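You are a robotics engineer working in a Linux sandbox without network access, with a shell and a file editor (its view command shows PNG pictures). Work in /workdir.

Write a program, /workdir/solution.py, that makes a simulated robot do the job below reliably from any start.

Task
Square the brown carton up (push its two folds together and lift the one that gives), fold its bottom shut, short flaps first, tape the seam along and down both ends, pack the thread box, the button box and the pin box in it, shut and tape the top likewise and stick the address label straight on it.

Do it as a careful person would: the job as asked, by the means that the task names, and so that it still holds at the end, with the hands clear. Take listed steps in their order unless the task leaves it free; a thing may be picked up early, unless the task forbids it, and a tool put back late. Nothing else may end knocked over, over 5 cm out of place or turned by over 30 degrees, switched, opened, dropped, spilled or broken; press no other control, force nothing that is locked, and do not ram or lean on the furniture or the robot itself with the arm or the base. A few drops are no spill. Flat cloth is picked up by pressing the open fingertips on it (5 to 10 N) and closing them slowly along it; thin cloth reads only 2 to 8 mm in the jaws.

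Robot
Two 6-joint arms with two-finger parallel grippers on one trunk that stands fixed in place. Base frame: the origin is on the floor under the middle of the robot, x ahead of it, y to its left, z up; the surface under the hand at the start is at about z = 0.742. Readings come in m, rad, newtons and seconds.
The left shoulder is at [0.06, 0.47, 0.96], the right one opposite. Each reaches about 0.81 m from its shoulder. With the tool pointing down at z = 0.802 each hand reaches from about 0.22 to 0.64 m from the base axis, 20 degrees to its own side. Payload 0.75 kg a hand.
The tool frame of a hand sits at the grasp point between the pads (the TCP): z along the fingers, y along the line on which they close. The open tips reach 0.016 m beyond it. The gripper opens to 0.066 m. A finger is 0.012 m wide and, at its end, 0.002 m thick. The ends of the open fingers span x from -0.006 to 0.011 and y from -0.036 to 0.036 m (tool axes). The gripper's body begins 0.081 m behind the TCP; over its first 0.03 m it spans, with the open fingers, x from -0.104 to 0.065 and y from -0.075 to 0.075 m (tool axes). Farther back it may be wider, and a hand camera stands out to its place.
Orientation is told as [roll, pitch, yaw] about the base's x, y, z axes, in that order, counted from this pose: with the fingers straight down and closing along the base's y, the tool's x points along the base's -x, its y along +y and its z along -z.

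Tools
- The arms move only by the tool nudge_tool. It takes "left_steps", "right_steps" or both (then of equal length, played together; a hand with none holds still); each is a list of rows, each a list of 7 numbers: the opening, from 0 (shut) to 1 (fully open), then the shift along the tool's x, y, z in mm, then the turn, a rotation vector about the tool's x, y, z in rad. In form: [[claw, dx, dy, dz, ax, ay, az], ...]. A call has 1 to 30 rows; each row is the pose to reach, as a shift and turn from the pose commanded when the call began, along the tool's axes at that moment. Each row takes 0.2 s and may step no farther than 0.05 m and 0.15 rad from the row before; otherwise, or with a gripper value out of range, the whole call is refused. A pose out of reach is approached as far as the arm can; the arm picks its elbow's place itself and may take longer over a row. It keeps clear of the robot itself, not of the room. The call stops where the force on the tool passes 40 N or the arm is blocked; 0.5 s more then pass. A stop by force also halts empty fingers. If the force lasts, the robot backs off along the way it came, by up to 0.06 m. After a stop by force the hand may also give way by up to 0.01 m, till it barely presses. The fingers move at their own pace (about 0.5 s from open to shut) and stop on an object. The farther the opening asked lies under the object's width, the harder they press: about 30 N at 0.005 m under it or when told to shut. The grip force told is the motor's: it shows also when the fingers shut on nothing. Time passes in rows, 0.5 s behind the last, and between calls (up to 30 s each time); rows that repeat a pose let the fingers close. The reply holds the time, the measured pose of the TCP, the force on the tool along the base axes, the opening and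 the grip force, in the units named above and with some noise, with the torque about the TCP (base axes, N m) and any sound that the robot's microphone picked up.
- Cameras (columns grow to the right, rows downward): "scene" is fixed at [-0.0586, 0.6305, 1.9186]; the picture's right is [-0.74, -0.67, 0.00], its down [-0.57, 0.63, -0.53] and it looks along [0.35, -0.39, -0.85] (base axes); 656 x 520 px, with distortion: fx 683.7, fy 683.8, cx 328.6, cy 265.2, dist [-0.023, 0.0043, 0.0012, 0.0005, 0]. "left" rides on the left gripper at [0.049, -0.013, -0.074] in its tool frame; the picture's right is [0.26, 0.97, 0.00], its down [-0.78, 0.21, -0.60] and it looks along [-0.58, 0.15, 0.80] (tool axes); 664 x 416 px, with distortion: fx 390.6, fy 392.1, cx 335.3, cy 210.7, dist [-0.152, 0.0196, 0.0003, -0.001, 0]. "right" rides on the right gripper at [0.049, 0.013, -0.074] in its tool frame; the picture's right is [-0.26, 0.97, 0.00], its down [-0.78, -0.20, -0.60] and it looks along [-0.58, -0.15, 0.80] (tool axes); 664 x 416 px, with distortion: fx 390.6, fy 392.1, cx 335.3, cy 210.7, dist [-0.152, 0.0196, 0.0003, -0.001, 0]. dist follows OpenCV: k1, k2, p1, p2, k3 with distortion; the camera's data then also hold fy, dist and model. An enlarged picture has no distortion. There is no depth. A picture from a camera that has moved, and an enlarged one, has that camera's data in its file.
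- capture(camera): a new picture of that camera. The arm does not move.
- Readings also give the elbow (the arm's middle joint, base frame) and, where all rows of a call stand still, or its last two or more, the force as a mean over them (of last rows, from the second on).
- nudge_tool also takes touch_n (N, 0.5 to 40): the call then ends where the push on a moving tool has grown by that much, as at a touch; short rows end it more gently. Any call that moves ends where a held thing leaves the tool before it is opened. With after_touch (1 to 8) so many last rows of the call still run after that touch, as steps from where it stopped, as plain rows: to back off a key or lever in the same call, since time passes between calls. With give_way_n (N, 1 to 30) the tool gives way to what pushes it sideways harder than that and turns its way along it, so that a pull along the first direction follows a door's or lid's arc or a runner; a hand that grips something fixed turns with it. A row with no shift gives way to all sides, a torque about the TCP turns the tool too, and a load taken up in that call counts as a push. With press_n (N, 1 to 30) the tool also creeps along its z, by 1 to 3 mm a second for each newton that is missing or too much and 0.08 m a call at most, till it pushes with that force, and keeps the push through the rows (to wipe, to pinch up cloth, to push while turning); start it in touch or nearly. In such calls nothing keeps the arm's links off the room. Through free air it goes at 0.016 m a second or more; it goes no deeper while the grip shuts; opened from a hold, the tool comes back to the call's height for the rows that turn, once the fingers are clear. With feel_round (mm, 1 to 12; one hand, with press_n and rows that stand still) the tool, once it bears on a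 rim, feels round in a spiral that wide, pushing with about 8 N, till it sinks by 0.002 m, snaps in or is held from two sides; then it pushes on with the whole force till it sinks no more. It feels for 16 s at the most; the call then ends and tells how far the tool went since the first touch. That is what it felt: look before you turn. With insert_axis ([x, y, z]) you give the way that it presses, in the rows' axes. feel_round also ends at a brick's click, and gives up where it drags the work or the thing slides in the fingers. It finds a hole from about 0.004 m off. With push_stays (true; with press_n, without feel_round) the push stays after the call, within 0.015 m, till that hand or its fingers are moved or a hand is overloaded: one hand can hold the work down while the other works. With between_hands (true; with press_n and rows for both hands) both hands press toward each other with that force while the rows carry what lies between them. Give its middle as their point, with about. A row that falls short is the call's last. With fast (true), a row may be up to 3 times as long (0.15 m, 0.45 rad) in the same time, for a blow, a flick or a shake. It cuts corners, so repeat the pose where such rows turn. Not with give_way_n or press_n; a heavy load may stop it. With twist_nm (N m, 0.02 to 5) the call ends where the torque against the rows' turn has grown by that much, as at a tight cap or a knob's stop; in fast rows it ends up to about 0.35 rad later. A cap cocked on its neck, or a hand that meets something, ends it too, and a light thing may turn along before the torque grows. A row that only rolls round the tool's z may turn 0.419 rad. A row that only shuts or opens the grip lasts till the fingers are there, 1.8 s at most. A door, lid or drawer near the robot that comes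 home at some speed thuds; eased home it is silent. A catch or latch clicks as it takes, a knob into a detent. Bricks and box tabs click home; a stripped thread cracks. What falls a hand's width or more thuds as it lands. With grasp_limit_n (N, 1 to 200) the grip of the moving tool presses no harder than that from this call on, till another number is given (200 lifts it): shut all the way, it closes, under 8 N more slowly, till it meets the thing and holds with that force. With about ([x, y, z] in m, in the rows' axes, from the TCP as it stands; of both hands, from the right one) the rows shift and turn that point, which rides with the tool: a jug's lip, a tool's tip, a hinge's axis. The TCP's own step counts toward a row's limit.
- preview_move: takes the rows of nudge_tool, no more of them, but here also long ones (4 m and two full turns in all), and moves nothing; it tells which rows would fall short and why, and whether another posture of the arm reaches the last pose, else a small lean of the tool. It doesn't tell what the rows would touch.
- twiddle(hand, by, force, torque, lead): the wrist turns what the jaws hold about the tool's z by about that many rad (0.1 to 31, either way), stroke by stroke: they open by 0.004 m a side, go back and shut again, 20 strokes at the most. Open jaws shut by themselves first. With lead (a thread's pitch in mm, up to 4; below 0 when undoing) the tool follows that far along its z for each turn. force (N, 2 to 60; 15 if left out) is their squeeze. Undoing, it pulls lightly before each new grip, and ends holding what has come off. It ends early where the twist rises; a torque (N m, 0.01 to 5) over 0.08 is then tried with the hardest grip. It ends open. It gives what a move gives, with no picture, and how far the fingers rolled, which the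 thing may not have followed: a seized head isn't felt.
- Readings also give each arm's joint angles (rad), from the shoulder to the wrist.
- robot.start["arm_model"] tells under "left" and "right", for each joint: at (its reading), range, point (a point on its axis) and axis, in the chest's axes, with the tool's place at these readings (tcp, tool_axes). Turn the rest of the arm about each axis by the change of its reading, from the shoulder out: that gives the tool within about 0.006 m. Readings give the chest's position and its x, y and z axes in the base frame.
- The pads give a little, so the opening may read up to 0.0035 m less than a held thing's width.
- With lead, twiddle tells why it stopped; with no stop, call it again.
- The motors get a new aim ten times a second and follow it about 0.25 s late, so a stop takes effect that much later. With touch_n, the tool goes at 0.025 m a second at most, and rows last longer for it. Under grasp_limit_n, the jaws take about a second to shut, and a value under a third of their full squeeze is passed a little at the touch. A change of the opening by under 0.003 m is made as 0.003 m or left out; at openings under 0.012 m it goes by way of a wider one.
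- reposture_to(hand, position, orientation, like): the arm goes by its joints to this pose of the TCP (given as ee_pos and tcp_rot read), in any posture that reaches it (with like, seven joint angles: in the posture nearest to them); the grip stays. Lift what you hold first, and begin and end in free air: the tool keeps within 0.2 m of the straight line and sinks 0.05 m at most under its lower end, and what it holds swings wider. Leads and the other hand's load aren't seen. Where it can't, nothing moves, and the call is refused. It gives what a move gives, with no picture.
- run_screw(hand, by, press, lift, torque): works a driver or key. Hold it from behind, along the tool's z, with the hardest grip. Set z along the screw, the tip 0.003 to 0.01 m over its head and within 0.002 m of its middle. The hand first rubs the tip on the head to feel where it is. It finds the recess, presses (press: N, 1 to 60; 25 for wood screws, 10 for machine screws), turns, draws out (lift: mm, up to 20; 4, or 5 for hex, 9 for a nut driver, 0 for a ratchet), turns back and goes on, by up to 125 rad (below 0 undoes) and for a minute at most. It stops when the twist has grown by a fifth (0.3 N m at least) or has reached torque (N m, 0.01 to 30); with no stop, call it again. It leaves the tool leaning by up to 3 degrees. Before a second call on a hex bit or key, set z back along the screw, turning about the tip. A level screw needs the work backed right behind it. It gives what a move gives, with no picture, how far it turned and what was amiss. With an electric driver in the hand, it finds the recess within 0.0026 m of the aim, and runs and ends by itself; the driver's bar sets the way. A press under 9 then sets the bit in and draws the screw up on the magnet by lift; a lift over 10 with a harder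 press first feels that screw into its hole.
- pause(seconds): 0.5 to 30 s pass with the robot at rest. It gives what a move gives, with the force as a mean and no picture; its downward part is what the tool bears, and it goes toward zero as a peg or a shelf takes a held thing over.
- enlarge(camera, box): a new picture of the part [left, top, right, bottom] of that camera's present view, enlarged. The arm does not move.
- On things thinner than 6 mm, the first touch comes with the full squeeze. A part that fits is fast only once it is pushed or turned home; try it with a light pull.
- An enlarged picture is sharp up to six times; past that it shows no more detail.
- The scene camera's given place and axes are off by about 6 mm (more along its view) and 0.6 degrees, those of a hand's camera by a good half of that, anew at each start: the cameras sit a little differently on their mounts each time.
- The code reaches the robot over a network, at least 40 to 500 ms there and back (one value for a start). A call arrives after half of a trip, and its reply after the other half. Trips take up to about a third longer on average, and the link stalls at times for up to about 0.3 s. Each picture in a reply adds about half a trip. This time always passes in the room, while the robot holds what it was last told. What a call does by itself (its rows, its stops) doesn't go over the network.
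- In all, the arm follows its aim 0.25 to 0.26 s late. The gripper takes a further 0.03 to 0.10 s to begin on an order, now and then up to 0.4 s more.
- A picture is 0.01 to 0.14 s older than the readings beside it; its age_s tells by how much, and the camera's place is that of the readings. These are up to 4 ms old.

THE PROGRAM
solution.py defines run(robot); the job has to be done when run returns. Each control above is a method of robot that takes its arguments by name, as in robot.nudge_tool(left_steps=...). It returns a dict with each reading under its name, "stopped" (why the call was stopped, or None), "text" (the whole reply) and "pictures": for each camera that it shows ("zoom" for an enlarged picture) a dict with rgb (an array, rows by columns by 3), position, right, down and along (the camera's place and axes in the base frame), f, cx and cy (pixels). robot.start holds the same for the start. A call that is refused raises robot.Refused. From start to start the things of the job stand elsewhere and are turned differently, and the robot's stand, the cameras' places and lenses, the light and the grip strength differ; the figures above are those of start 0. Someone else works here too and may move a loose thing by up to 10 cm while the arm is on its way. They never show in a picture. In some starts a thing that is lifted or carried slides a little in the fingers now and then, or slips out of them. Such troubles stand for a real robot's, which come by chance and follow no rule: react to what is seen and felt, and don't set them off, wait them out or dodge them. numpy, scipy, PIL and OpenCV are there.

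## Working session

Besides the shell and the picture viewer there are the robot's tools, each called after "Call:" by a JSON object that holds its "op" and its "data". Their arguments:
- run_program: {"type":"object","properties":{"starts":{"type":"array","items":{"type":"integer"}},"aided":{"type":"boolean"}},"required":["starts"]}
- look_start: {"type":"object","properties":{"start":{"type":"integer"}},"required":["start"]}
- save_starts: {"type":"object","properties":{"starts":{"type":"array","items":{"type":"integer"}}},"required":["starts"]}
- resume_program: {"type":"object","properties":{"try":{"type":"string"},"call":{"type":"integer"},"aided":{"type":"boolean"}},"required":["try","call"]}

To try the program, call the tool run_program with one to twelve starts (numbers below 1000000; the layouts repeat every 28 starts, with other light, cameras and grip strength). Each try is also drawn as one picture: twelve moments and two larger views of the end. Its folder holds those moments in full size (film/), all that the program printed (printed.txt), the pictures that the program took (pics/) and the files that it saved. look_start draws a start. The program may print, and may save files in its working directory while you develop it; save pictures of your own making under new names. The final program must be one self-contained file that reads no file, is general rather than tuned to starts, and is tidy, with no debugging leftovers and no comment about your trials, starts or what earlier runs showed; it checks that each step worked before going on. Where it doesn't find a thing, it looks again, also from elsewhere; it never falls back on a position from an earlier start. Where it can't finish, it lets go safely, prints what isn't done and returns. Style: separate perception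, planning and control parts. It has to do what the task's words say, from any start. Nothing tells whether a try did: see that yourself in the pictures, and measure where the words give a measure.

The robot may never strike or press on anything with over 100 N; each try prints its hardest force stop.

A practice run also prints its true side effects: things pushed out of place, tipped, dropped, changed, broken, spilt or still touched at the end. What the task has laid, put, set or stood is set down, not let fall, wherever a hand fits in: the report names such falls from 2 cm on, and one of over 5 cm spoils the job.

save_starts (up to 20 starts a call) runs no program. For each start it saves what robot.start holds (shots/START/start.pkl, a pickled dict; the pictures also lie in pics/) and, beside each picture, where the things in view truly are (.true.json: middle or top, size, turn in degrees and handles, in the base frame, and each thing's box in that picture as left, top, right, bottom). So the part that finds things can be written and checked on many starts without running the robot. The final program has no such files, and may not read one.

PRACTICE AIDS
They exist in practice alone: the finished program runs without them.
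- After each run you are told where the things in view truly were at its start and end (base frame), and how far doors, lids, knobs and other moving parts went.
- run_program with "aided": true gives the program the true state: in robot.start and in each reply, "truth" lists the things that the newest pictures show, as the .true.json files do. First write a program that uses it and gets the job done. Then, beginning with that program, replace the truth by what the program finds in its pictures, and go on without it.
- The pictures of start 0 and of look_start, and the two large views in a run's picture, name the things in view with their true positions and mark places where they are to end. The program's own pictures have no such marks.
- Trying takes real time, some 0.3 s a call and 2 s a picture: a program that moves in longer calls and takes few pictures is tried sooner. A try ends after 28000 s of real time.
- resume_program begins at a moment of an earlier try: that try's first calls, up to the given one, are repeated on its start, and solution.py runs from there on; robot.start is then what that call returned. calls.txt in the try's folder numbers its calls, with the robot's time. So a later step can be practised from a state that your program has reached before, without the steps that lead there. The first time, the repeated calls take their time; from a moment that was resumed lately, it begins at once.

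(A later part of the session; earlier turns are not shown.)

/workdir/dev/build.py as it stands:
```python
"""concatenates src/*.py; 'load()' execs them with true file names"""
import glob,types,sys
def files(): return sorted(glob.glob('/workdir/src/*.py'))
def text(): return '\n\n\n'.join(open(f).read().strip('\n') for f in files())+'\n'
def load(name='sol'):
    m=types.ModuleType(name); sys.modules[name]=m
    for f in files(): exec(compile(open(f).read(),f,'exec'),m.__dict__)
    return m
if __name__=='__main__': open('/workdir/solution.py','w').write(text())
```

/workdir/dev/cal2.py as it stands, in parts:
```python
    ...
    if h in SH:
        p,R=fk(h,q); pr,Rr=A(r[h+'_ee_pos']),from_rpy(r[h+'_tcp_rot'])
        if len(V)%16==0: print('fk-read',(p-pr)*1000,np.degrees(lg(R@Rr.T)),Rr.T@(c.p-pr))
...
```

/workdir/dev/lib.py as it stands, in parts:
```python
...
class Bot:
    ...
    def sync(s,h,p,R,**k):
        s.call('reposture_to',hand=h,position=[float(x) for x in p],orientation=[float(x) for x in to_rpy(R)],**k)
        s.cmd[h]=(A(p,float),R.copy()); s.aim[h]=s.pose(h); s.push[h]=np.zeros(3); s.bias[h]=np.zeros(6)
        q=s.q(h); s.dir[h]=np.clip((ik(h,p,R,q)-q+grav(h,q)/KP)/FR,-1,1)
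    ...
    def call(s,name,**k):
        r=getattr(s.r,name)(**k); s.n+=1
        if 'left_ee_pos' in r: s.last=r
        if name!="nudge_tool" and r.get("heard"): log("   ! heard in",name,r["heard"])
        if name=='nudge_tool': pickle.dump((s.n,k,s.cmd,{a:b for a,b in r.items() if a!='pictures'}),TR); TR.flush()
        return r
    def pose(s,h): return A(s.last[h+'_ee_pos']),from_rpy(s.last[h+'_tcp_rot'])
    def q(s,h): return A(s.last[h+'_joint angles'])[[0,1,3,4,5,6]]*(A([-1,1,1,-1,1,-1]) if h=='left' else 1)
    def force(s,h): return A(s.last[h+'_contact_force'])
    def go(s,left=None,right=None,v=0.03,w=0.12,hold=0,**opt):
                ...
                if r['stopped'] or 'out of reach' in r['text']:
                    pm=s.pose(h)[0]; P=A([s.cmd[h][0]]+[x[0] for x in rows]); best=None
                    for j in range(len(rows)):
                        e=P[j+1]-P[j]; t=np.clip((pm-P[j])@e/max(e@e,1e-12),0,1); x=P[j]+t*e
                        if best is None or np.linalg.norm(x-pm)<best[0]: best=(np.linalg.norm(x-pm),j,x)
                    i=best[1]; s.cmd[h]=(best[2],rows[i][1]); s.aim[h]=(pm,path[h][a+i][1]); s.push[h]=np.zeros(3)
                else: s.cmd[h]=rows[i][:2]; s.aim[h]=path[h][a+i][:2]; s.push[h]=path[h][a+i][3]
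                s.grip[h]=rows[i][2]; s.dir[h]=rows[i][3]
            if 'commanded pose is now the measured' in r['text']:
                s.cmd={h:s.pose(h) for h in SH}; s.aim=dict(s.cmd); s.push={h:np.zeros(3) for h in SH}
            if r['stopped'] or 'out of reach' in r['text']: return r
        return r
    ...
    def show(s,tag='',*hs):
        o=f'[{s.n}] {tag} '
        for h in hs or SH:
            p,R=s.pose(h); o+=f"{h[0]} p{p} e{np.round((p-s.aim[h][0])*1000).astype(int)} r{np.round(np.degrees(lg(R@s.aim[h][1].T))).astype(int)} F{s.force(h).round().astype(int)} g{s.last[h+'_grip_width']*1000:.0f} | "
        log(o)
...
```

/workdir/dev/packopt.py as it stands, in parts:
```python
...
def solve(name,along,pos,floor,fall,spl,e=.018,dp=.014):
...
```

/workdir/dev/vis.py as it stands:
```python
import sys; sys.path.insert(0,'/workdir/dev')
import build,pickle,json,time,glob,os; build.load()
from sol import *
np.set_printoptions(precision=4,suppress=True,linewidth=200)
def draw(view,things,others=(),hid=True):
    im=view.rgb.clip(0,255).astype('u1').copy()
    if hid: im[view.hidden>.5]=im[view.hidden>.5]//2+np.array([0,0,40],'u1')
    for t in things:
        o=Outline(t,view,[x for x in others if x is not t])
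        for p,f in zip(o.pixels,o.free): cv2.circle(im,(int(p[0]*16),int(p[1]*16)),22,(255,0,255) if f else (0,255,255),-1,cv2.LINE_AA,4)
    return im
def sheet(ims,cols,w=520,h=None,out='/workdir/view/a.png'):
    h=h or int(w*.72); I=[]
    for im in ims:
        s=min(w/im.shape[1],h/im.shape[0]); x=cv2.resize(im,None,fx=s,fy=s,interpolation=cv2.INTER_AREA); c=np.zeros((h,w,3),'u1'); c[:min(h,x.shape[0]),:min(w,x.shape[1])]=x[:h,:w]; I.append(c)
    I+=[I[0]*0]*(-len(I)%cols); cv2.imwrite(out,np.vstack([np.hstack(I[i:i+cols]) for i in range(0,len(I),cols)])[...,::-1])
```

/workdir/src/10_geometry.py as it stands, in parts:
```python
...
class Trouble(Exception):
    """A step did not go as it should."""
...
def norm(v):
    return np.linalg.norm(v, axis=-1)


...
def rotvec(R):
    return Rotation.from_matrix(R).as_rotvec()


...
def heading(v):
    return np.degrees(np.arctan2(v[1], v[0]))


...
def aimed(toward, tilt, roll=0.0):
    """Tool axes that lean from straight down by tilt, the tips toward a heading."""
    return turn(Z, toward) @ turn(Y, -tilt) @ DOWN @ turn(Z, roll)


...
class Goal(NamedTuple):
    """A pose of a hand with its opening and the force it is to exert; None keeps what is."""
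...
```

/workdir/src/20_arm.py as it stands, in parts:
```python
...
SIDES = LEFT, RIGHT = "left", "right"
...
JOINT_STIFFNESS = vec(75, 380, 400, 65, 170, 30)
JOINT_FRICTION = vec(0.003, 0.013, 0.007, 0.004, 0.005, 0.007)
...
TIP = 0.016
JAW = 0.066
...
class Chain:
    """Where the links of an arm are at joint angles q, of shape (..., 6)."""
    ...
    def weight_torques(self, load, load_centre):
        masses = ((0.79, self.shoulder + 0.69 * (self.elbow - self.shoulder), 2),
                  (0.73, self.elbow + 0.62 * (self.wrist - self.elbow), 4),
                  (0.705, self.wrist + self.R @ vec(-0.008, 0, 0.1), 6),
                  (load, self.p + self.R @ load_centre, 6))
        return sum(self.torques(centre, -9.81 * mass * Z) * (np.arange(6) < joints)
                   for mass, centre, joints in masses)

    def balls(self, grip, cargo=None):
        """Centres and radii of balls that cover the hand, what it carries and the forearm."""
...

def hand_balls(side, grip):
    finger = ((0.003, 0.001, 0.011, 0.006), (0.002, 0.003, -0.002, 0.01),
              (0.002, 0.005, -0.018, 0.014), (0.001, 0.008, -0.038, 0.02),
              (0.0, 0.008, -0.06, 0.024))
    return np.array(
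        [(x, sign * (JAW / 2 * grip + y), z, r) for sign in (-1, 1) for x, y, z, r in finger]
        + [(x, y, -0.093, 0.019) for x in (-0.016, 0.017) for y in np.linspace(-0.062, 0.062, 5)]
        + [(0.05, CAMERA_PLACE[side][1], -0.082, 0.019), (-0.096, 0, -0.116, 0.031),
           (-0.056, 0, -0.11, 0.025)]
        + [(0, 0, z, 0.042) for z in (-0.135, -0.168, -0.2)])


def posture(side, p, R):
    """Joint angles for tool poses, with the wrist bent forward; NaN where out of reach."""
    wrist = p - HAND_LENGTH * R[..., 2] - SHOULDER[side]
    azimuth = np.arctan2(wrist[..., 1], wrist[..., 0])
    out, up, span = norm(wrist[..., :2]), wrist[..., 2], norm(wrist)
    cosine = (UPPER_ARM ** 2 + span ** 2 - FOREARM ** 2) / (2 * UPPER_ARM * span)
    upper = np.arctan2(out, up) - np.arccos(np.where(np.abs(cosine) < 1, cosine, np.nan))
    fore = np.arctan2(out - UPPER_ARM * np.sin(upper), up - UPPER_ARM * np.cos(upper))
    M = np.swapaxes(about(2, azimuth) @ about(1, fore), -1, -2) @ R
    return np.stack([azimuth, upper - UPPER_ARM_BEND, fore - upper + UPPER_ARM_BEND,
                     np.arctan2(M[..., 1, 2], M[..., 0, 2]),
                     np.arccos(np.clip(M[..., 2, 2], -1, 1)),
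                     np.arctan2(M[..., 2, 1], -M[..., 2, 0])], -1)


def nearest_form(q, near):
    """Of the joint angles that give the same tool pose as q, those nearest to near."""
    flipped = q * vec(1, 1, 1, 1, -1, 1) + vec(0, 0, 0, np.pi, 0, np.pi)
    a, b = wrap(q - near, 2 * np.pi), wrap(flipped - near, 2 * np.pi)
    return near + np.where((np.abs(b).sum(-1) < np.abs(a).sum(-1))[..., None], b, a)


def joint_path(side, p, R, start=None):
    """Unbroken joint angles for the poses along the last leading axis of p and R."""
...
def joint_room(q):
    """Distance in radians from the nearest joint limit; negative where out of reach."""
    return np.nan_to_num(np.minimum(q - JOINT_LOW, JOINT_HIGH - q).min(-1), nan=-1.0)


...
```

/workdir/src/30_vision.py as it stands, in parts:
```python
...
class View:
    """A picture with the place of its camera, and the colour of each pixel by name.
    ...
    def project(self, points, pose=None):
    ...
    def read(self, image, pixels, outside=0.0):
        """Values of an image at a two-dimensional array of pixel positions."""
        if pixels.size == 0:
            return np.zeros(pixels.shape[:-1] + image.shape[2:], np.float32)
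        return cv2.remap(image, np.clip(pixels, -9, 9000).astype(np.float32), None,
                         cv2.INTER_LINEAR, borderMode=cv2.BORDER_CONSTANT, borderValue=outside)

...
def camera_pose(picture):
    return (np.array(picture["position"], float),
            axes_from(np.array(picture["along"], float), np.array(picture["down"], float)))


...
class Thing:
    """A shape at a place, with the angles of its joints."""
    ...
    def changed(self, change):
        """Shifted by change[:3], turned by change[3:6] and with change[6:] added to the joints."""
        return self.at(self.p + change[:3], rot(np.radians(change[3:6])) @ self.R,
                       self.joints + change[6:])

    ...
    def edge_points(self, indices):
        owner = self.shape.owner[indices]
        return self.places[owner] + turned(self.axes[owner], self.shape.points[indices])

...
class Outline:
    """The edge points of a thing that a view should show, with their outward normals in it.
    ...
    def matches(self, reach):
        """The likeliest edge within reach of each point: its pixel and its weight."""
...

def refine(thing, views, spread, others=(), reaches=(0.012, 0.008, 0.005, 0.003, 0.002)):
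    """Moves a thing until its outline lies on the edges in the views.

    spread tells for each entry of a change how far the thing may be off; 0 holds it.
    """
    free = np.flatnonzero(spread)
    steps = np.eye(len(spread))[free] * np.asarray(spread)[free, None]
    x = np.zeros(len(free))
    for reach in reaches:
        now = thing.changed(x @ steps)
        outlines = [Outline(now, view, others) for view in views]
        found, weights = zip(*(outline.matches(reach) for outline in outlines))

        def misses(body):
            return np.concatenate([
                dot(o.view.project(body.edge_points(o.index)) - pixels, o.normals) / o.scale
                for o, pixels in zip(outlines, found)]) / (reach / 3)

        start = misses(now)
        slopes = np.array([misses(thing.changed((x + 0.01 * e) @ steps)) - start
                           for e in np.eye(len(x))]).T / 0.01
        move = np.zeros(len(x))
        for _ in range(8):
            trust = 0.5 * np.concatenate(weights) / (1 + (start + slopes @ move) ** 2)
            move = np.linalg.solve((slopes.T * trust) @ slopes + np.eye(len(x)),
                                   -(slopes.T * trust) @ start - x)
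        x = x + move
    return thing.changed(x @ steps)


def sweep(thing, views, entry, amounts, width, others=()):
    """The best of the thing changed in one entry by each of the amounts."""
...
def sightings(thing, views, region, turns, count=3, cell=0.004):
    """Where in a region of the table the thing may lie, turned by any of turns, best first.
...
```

View /workdir/view/a.png

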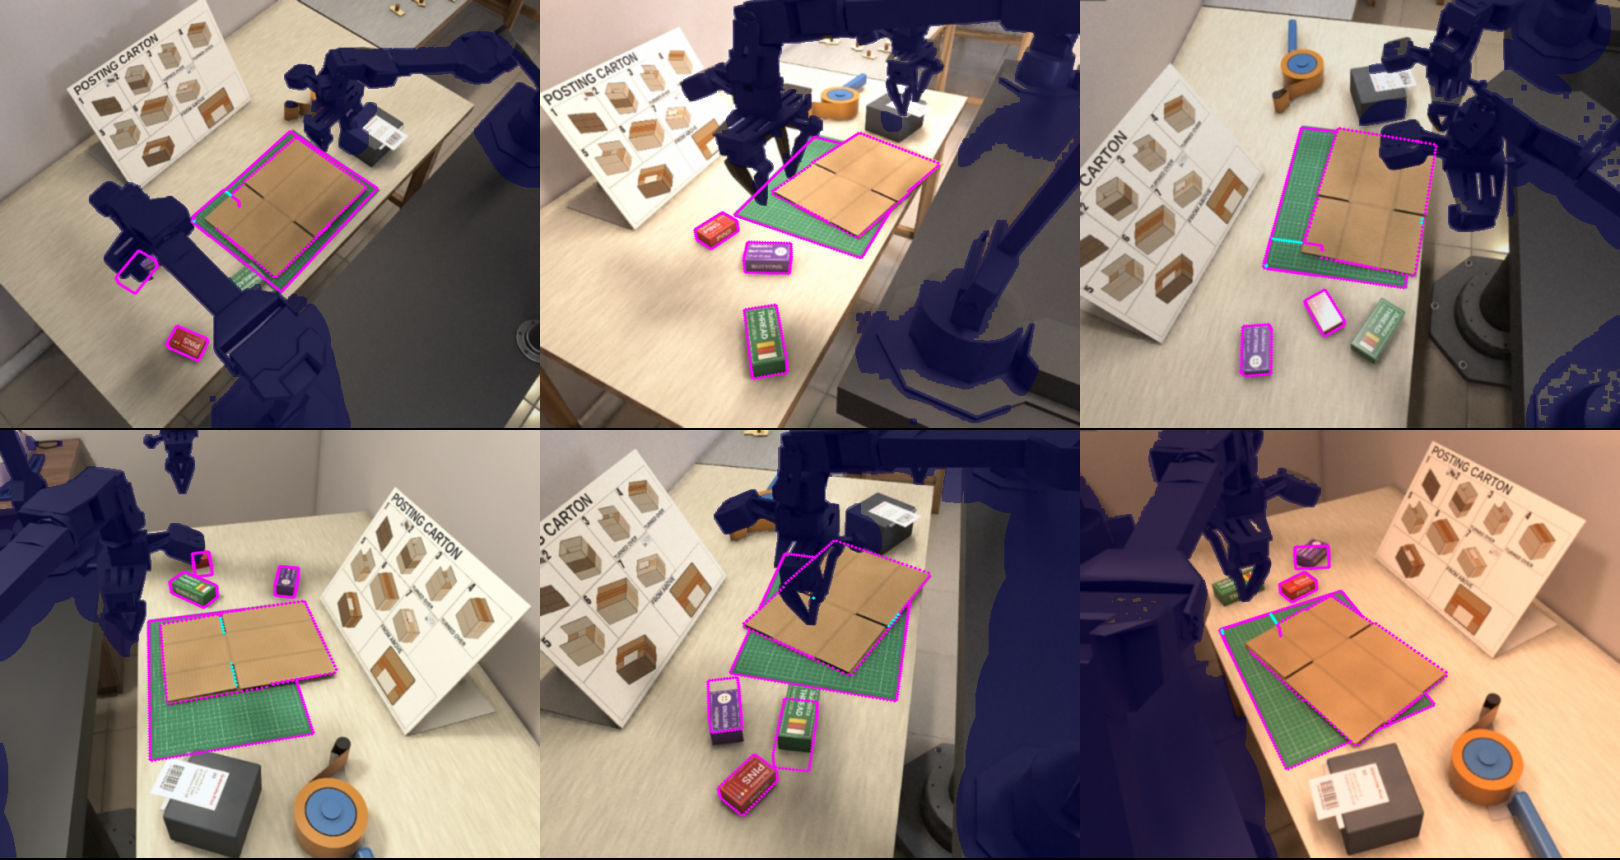

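```bash
cd /workdir/src && cat > 60_control.py <<'E'
# ======================================================================================
# Control
# ======================================================================================

class Stopped(Trouble):
    """The robot ended a move early."""


class Hand:
    """What is known of one arm. Poses are true ones, save sent and read, which are the robot's."""

    def __init__(self, side):
        self.side = side
        self.offsets = np.zeros(6)
        self.read_q = self.read = self.opening = self.force = None
        self.aim = Goal(grip=1.0, push=ZERO)
        self.sent, self.in_step = None, False
        self.rubbing, self.bias = np.zeros(6), np.zeros(6)
        self.let_go()

    def let_go(self):
        self.load, self.load_centre = 0.0, ZERO
        self.cargo = self.tool_point = self.upright = None

    def take_reading(self, reply):
        signs = vec(-1, 1, 1, -1, 1, -1) if self.side == LEFT else 1
        self.read_q = np.delete(reply[self.side + "_joint angles"], 2) * signs
        R = Rotation.from_euler("xyz", reply[self.side + "_tcp_rot"]).as_matrix() @ DOWN
        self.read = (np.array(reply[self.side + "_ee_pos"], float), R)
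        self.opening = reply[self.side + "_grip_width"]
        self.force = np.array(reply[self.side + "_contact_force"], float)

    @property
    def q(self):
        return self.read_q + self.offsets

    @property
    def pose(self):
        return corrected(self.side, self.read_q, self.offsets, self.read)

    @property
    def aimed_q(self):
        q = nearest_form(posture(self.side, self.aim.p, self.aim.R), self.q)
        return self.q if np.isnan(q).any() else q

    def point(self, pose=None):
        p, R = pose or self.pose
        return p if self.tool_point is None else p + R @ self.tool_point

    def commands(self, path):
        """The poses to send so that the hand follows the path in spite of sag and friction."""
        p, R, pushes = (np.array([getattr(goal, key) for goal in path])
                        for key in ("p", "R", "push"))
        start = self.aimed_q
        q = joint_path(self.side, p, R, start)
        if joint_room(q).min() < 0:
            raise Trouble(f"the {self.side} hand cannot reach {p[joint_room(q).argmin()].round(3)}")
        chain = Chain(self.side, q)
        point = self.point((chain.p, chain.R))
        travel = np.diff(q, axis=0, prepend=start[None])
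        if self.tool_point is None:
            gain = np.diff(pushes, axis=0, prepend=self.aim.push[None])
            travel += chain.torques(point, gain) / JOINT_STIFFNESS
        rubbing = [self.rubbing]
        for step in travel:
            rubbing.append(np.clip(rubbing[-1] + step / 0.003, -1, 1))
        torques = chain.torques(point, pushes) - chain.weight_torques(self.load, self.load_centre)
        sent = Chain(self.side, q - self.offsets + self.bias + torques / JOINT_STIFFNESS
                     + JOINT_FRICTION * rubbing[1:])
        return [Command(*entry) for entry in zip(sent.p, sent.R, path, rubbing[1:])]


class Command(NamedTuple):
    p: np.ndarray
    R: np.ndarray
    goal: Goal
    rubbing: np.ndarray


def steps_between(a, b, step, spin):
    return int(np.ceil(max(norm(b.p - a.p) / step, norm(rotvec(a.R.T @ b.R)) / spin) - 1e-6))


def between(a, b, share):
    return b._replace(p=a.p + share * (b.p - a.p), R=a.R @ rot(share * rotvec(a.R.T @ b.R)))


class Arms:
    """Moves the two hands along paths."""

    def __init__(self, robot):
        self.robot = robot
        self.hands = {side: Hand(side) for side in SIDES}
        self.sounds = []
        self._note(robot.start)
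        for hand in self.hands.values():
            hand.sent = hand.read
            hand.aim = Goal(*hand.pose, 1.0, ZERO)

    def __getitem__(self, side):
        return self.hands[side]

    def _note(self, reply):
        if "left_ee_pos" in reply:
            for hand in self.hands.values():
                hand.take_reading(reply)
        self.sounds += str(reply.get("heard") or "").replace(",", " ").split()

    def call(self, tool, **arguments):
        try:
            reply = getattr(self.robot, tool)(**arguments)
        except self.robot.Refused as refusal:
            raise Trouble(f"{tool} was refused: {refusal}") from None
        self._note(reply)
        return reply

    def wait(self, seconds):
        self.call("pause", seconds=seconds)

    def calibrate(self, side, offsets):
        hand = self[side]
        p, R = corrected(side, hand.aimed_q - hand.offsets, offsets - hand.offsets, hand.aim[:2])
        hand.aim, hand.offsets = hand.aim._replace(p=p, R=R), offsets

    def get_in_step(self, side):
        """In free air: sends a whole pose, so that what the robot was told is known again."""
        hand = self[side]
        if hand.in_step:
            return
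        p, R = hand.read[0] + 0.015 * Z, hand.read[1]
        try:
            self.call("reposture_to", hand=side, position=p.tolist(),
                      orientation=Rotation.from_matrix(R @ DOWN).as_euler("xyz").tolist())
        except Trouble:
            return
        hand.sent, hand.in_step, hand.bias = (p, R), True, np.zeros(6)
        hand.aim = Goal(*hand.pose, hand.aim.grip, ZERO)

    def move(self, paths, step=0.03, spin=0.12, hold=0, **options):
        """Plays a goal or a list of goals for each hand named in paths, all in time."""
        paths = self._fill(paths, step, spin, hold)
        rows = self._limit({side: self[side].commands(path) for side, path in paths.items()})
        count = len(next(iter(rows.values())))
        turning = max(sum(norm(rotvec(a.R.T @ b.R)) for a, b in zip(row, row[1:]))
                      for row in rows.values())
        size = int(np.ceil(count / np.ceil(count / (30 if turning < 2.5 else 18))))
        for first in range(0, count, size):
            self._send({side: row[first:first + size] for side, row in rows.items()}, options)

    def _fill(self, paths, step, spin, hold):
        filled = {side: [self[side].aim] for side in paths}
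        for goals in zip(*([path] if isinstance(path, Goal) else path for path in paths.values())):
            ends = [(path[-1], Goal(*(old if new is None else new
                                      for old, new in zip(path[-1], goal))))
                    for path, goal in zip(filled.values(), goals)]
            count = max(max(steps_between(a, b, step, spin), int(np.ceil(
                norm(b.push - a.push) / 4 - 1e-6)), 1) for a, b in ends)
            for path, (a, b) in zip(filled.values(), ends):
                path += [between(a, b, share)._replace(push=a.push + share * (b.push - a.push))
                         for share in np.arange(1, count + 1) / count]
        return {side: path[1:] + path[-1:] * hold for side, path in filled.items()}

    def _limit(self, rows):
        """Splits the steps that the robot would refuse as too long."""
        limited = {side: [Goal(*self[side].sent)] for side in rows}
        for commands in zip(*rows.values()):
            ends = [(row[-1], command) for row, command in zip(limited.values(), commands)]
            count = max(1, *(steps_between(a, b, 0.049, 0.148) for a, b in ends))
            for row, (a, b) in zip(limited.values(), ends):
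                row += [between(a, b, share) for share in np.arange(1, count + 1) / count]
        return {side: row[1:] for side, row in limited.items()}

    def _send(self, rows, options):
        steps = {}
        for side, row in rows.items():
            p, R = self[side].sent
            steps[side + "_steps"] = [
                np.r_[c.goal.grip, 1000 * R.T @ (c.p - p), rotvec(R.T @ c.R)].tolist() for c in row]
        reply = self.call("nudge_tool", **steps, **options)
        short = "out of reach" in reply["text"]
        for side, row in rows.items():
            hand, last = self[side], row[-1]
            if reply["stopped"] or short:
                last = min(row, key=lambda c: norm(c.goal.p - hand.pose[0])
                           + 0.1 * norm(rotvec(c.goal.R.T @ hand.pose[1])))
                hand.in_step = False
            hand.sent, hand.aim, hand.rubbing = last[:2], last.goal, last.rubbing
        if "commanded pose is now the measured" in reply["text"]:
            for hand in self.hands.values():
                hand.sent, hand.aim = hand.read, Goal(*hand.pose, hand.aim.grip, ZERO)
        if reply["stopped"] or short:
            raise Stopped(reply["stopped"] or "a hand could not follow its path")

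    def shift(self, side, by, **options):
        self.move({side: Goal(self[side].aim.p + by)}, **options)

    def grip(self, side, opening, hold=3, **options):
        self.move({side: Goal(grip=opening)}, hold=hold, **options)

    def settle(self, *sides, tolerance=0.001):
        """In free air: works off what the hands still lack of their aims."""
        for _ in range(3):
            paths = {}
            for hand in (self[side] for side in sides):
                if norm(hand.pose[0] - hand.aim.p) > tolerance:
                    error = hand.aimed_q - hand.q
                    error[np.abs(error) < 0.001] = 0
                    rubbing = np.where(error != 0, np.sign(error), hand.rubbing)
                    hand.bias = np.clip(
                        hand.bias + error * np.where(rubbing * hand.rubbing > 0, 1, 0.5), -0.06, 0.06)
                    hand.rubbing, paths[hand.side] = rubbing, hand.aim
            if not paths:
                return
            self.move(paths)

    def feel(self, side, direction, distance=0.03, step=0.003):
        """Steps in a direction until the hand stays behind; returns where, or None."""
        hand, least = self[side], np.inf
        for _ in range(int(distance / step) + 1):
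            self.shift(side, step * direction)
            lag = (hand.aim.p - hand.pose[0]) @ direction
            if lag - least > 0.9 * step:
                return hand.pose[0]
            least = min(lag, least + 0.0005)
        return None
E
cat > 40_calibration.py <<'E'
# ======================================================================================
# Perception: calibration of the arms and cameras on the cutting mat
# ======================================================================================

def corrected(side, q, offsets, pose):
    """Where a frame on the hand, read as pose at joint angles q, is if they lack the offsets."""
    both = Chain(side, np.array([q, q + offsets]))
    R = both.R[1] @ both.R[0].T
    return both.p[1] + R @ (pose[0] - both.p[0]), R @ pose[1]


class Shot(NamedTuple):
    """A picture as it came, with the joint readings of its hand and the balls of both arms."""
    camera: str
    picture: dict
    q: np.ndarray
    balls: tuple


class Calibration:
    """The errors of the joint readings and of the cameras' mounts, and the place of the mat."""

    HAND_SPREAD = np.r_[0.003, 0.003, 0.005, [0.005] * 3, 0.008, 0.008, 0.008, 0.03, 0.03, 0.06]
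    SPREAD = np.r_[HAND_SPREAD, HAND_SPREAD, 0.006, 0.006, 0.01, [0.01] * 3, 0.03, 0.03, 0.03]
    FIRST = {LEFT: 0, RIGHT: 12, "scene": 24}

    def __init__(self, mat):
        self.rough_mat = mat
        self.errors = np.zeros(len(self.SPREAD))
        self.table_colours = {}

    @property
    def mat(self):
        x, y, yaw = self.errors[30:]
        return self.rough_mat.changed(vec(x, y, 0, 0, 0, np.degrees(yaw)))

    def offsets(self, side):
        return self.errors[self.FIRST[side] + 6:][:6].copy()

    def pose(self, shot):
        position, axes = camera_pose(shot.picture)
        mount = self.errors[self.FIRST[shot.camera]:][:6]
        pose = position + axes @ mount[:3], axes @ rot(mount[3:])
        if shot.camera == "scene":
            return pose
        return corrected(shot.camera, shot.q, self.offsets(shot.camera), pose)

    def view(self, shot):
        return View(shot.picture, shot.balls, self.table_colours.get(shot.camera), self.pose(shot))

    def fit(self, shots):
        """Fits all errors to the mat's edges in the shots; returns the shots that bear it out."""
        views = [self.view(shot) for shot in shots]
        for camera in self.FIRST:
            colours = [v.table_colour for v, s in zip(views, shots) if s.camera == camera]
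            self.table_colours[camera] = np.median(colours, 0)
        views = [self.view(shot) for shot in shots]
        seen = [refine(self.mat, [view], (0.03, 0.03, 0.01, 2, 2, 5),
                       reaches=(0.05, 0.03, 0.015, 0.008, 0.004)) for view in views]
        for reach, slack in ((0.004, 3.0), (0.006, 1.5), (0.003, 0.7)):
            outlines = [Outline(mat, view) for mat, view in zip(seen, views)]
            misses = self._solve(shots, outlines, reach, slack)
            seen = [self.mat] * len(shots)
            for shot, view in zip(shots, views):
                view.position, view.axes = self.pose(shot)
        return [shot for shot, miss in zip(shots, misses) if (np.abs(miss) < 1.2).sum() >= 40]

    def _solve(self, shots, outlines, reach, slack):
        edges = []
        for outline in outlines:
            found, weight = outline.matches(reach)
            keep = weight > 0.4
            edges.append((outline.index[keep], found[keep], outline.normals[keep]))

        def misses(x):
            self.errors = x * self.SPREAD
            mat = self.mat
            return [dot(outline.view.project(mat.edge_points(index), self.pose(shot)) - found, n)
                    for shot, outline, (index, found, n) in zip(shots, outlines, edges)]

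        x = self.errors / self.SPREAD
        for scale in (4 * slack, slack):
            start = np.concatenate(misses(x))
            slopes = np.array([np.concatenate(misses(x + 0.01 * e)) - start
                               for e in np.eye(len(x))]).T / 0.01
            x = x + robust_step(start / scale, slopes / scale, 0.1, x, rounds=25)
        return misses(x)
E
python3 - <<'E'
import re
s=open('/workdir/src/30_vision.py').read()
old=s[s.index("        move = np.zeros(len(x))\n"):s.index("    return thing.changed(x @ steps)\n\n\ndef sweep")]
s=s.replace(old,"        x = x + robust_step(start, slopes, 0.5 * np.concatenate(weights), x)\n")
s=s.replace("def refine(",'''def robust_step(misses, slopes, weights, x, rounds=8):
    """The change of x that best cancels the misses, outliers aside, and keeps x near zero."""
    step = np.zeros(len(x))
    for _ in range(rounds):
        trusted = slopes.T * (weights / (1 + (misses + slopes @ step) ** 2))
        step = np.linalg.solve(trusted @ slopes + np.eye(len(x)), -trusted @ misses - x)
    return step


def refine(''',1)
open('/workdir/src/30_vision.py','w').write(s)
s=open('/workdir/src/20_arm.py').read()
s=s.replace('''def hand_balls(''','''    def silhouette(self, grip):
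        """Balls that cover the whole arm, for telling where it may show in a picture."""
        centres, radii = self.balls(grip)
        along = np.linspace(0, 1, 6)[:, None]
        foot = (self.shoulder - 0.08 * Z)[..., None, :]
        upper = foot + along * (self.elbow[..., None, :] - foot)
        return np.concatenate([centres, upper], -2), np.r_[radii, np.linspace(0.1, 0.055, 6)]


def hand_balls(''',1).replace("0.036)]\n\n\n    def silh","0.036)]\n\n    def silh")
open('/workdir/src/20_arm.py','w').write(s)
E
cd /workdir; cat >> dev/vis.py <<'E'
def rq(r,h): return np.delete(r[h+'_joint angles'],2)*(vec(-1,1,1,-1,1,-1) if h=='left' else 1)
def rballs(r):
    b=[Chain(h,rq(r,h)).silhouette(r[h+'_grip_width']/JAW) for h in SIDES]; return np.vstack([x[0] for x in b]),np.concatenate([x[1] for x in b])
E
cat > /tmp/t2.py <<'E'
import sys; sys.path.insert(0,'/workdir/dev')
from vis import *
D=pickle.load(open('runs/058_start15/data.pkl','rb')); S=[Shot(d['h'] if d['h'] in SIDES else 'scene',d['pic'],d['q'],rballs(d['r'])) for d in D]
v=View(S[64].picture,S[64].balls); mat=refine(sightings(Thing(MAT_SHAPE,vec(0,0,MAT_Z),LEVEL),[v],(.3,.6,-.15,.2),[0])[0],[v],[.02,.02,0,0,0,3])
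def tips(c):
    out=[]
    for h,sg in (('left',1),('right',-1)):
        for R in (aimed(-90*sg,24,-90*sg),aimed(-33 if sg>0 else 147,45,0),aimed(0,0,0)):
            q=posture(h,vec(.44,.03*sg,.8),R); ch=Chain(h,q+c.offsets(h)); m=c.mat; out.append(m.R.T@(ch.p+TIP*ch.R[:,2]-m.p))
    return np.array(out)
def cal(I):
    c=Calibration(mat); t=time.time(); ok=c.fit([S[i] for i in I]); return c,len(ok),time.time()-t
c0,n,t=cal(range(70)); print(n,t,c0.errors*1000,c0.mat.p,heading(c0.mat.R[:,0])); T0=tips(c0); pickle.dump(c0,open('/workdir/dev/cal15.pkl','wb'))
rng=np.random.default_rng(0)
for k in (4,6,6,8,8,12):
    c,n,t=cal(list(rng.choice(32,k,False))+list(32+rng.choice(32,k,False))+[64,65]); print(k,n,round(t,1),(norm(tips(c)-T0)*1000).round(1),c.mat.p,round(heading(c.mat.R[:,0]),2))
ims=[]
for i in (1,33):
    v=c0.view(S[i]); h=S[i].camera; ch=Chain(h,S[i].q+c0.offsets(h)); im=draw(v,[c0.mat],hid=False)
    for s in (-1,1):
        uv=v.project(ch.p+np.array([(x,s*y,.016) for x in (-.003,.009) for y in (.033,.035)])@ch.R.T); c=uv.mean(0)
        z=cv2.resize(cv2.getRectSubPix((255*(v.rgb/255)**.5).astype('u1'),(81,81),tuple(c)),None,fx=5,fy=5,interpolation=cv2.INTER_CUBIC)
        for p in uv: cv2.circle(z,tuple(((p-c+40.5)*5).astype(int)),3,(255,0,0),-1)
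        ims.append(z)
sheet(ims,4,405,405)
E
python3 /tmp/t2.py
```

```text
70 4.347872495651245 [  1.256   -2.5528  -4.1427   0.2177  -4.3337  -3.5201  -2.2304   1.6121   2.71    26.1131 -18.3967 -21.8739  -0.3045  -0.8463  -5.3882  -6.2017  -3.9734  -1.3886   9.3498  -2.252   -3.6118  -0.7093
 -31.5795  66.398    0.0235  -2.8071 -10.3266  -9.8646 -12.6671 -12.0121  13.6132  10.1923  16.6546] [0.4681 0.003  0.742 ] 0.44614998181973065
4 10 0.5 [0.5 0.4 0.5 1.2 nan 1.5] [0.467  0.0021 0.742 ] 0.03
6 14 0.7 [1.3 1.3 1.2 1.  nan 1.1] [0.4701 0.0032 0.742 ] 0.44
6 14 0.7 [0.7 0.8 0.5 0.9 nan 1. ] [0.4676 0.0029 0.742 ] 0.44
8 18 0.9 [0.5 0.5 0.4 0.2 nan 0.2] [0.4682 0.0027 0.742 ] 0.47
8 18 0.9 [0.1 0.1 0.2 0.3 nan 0.4] [0.4678 0.0032 0.742 ] 0.47
12 26 1.3 [0.2 0.3 0.3 0.6 nan 0.6] [0.4682 0.0027 0.742 ] 0.42
```

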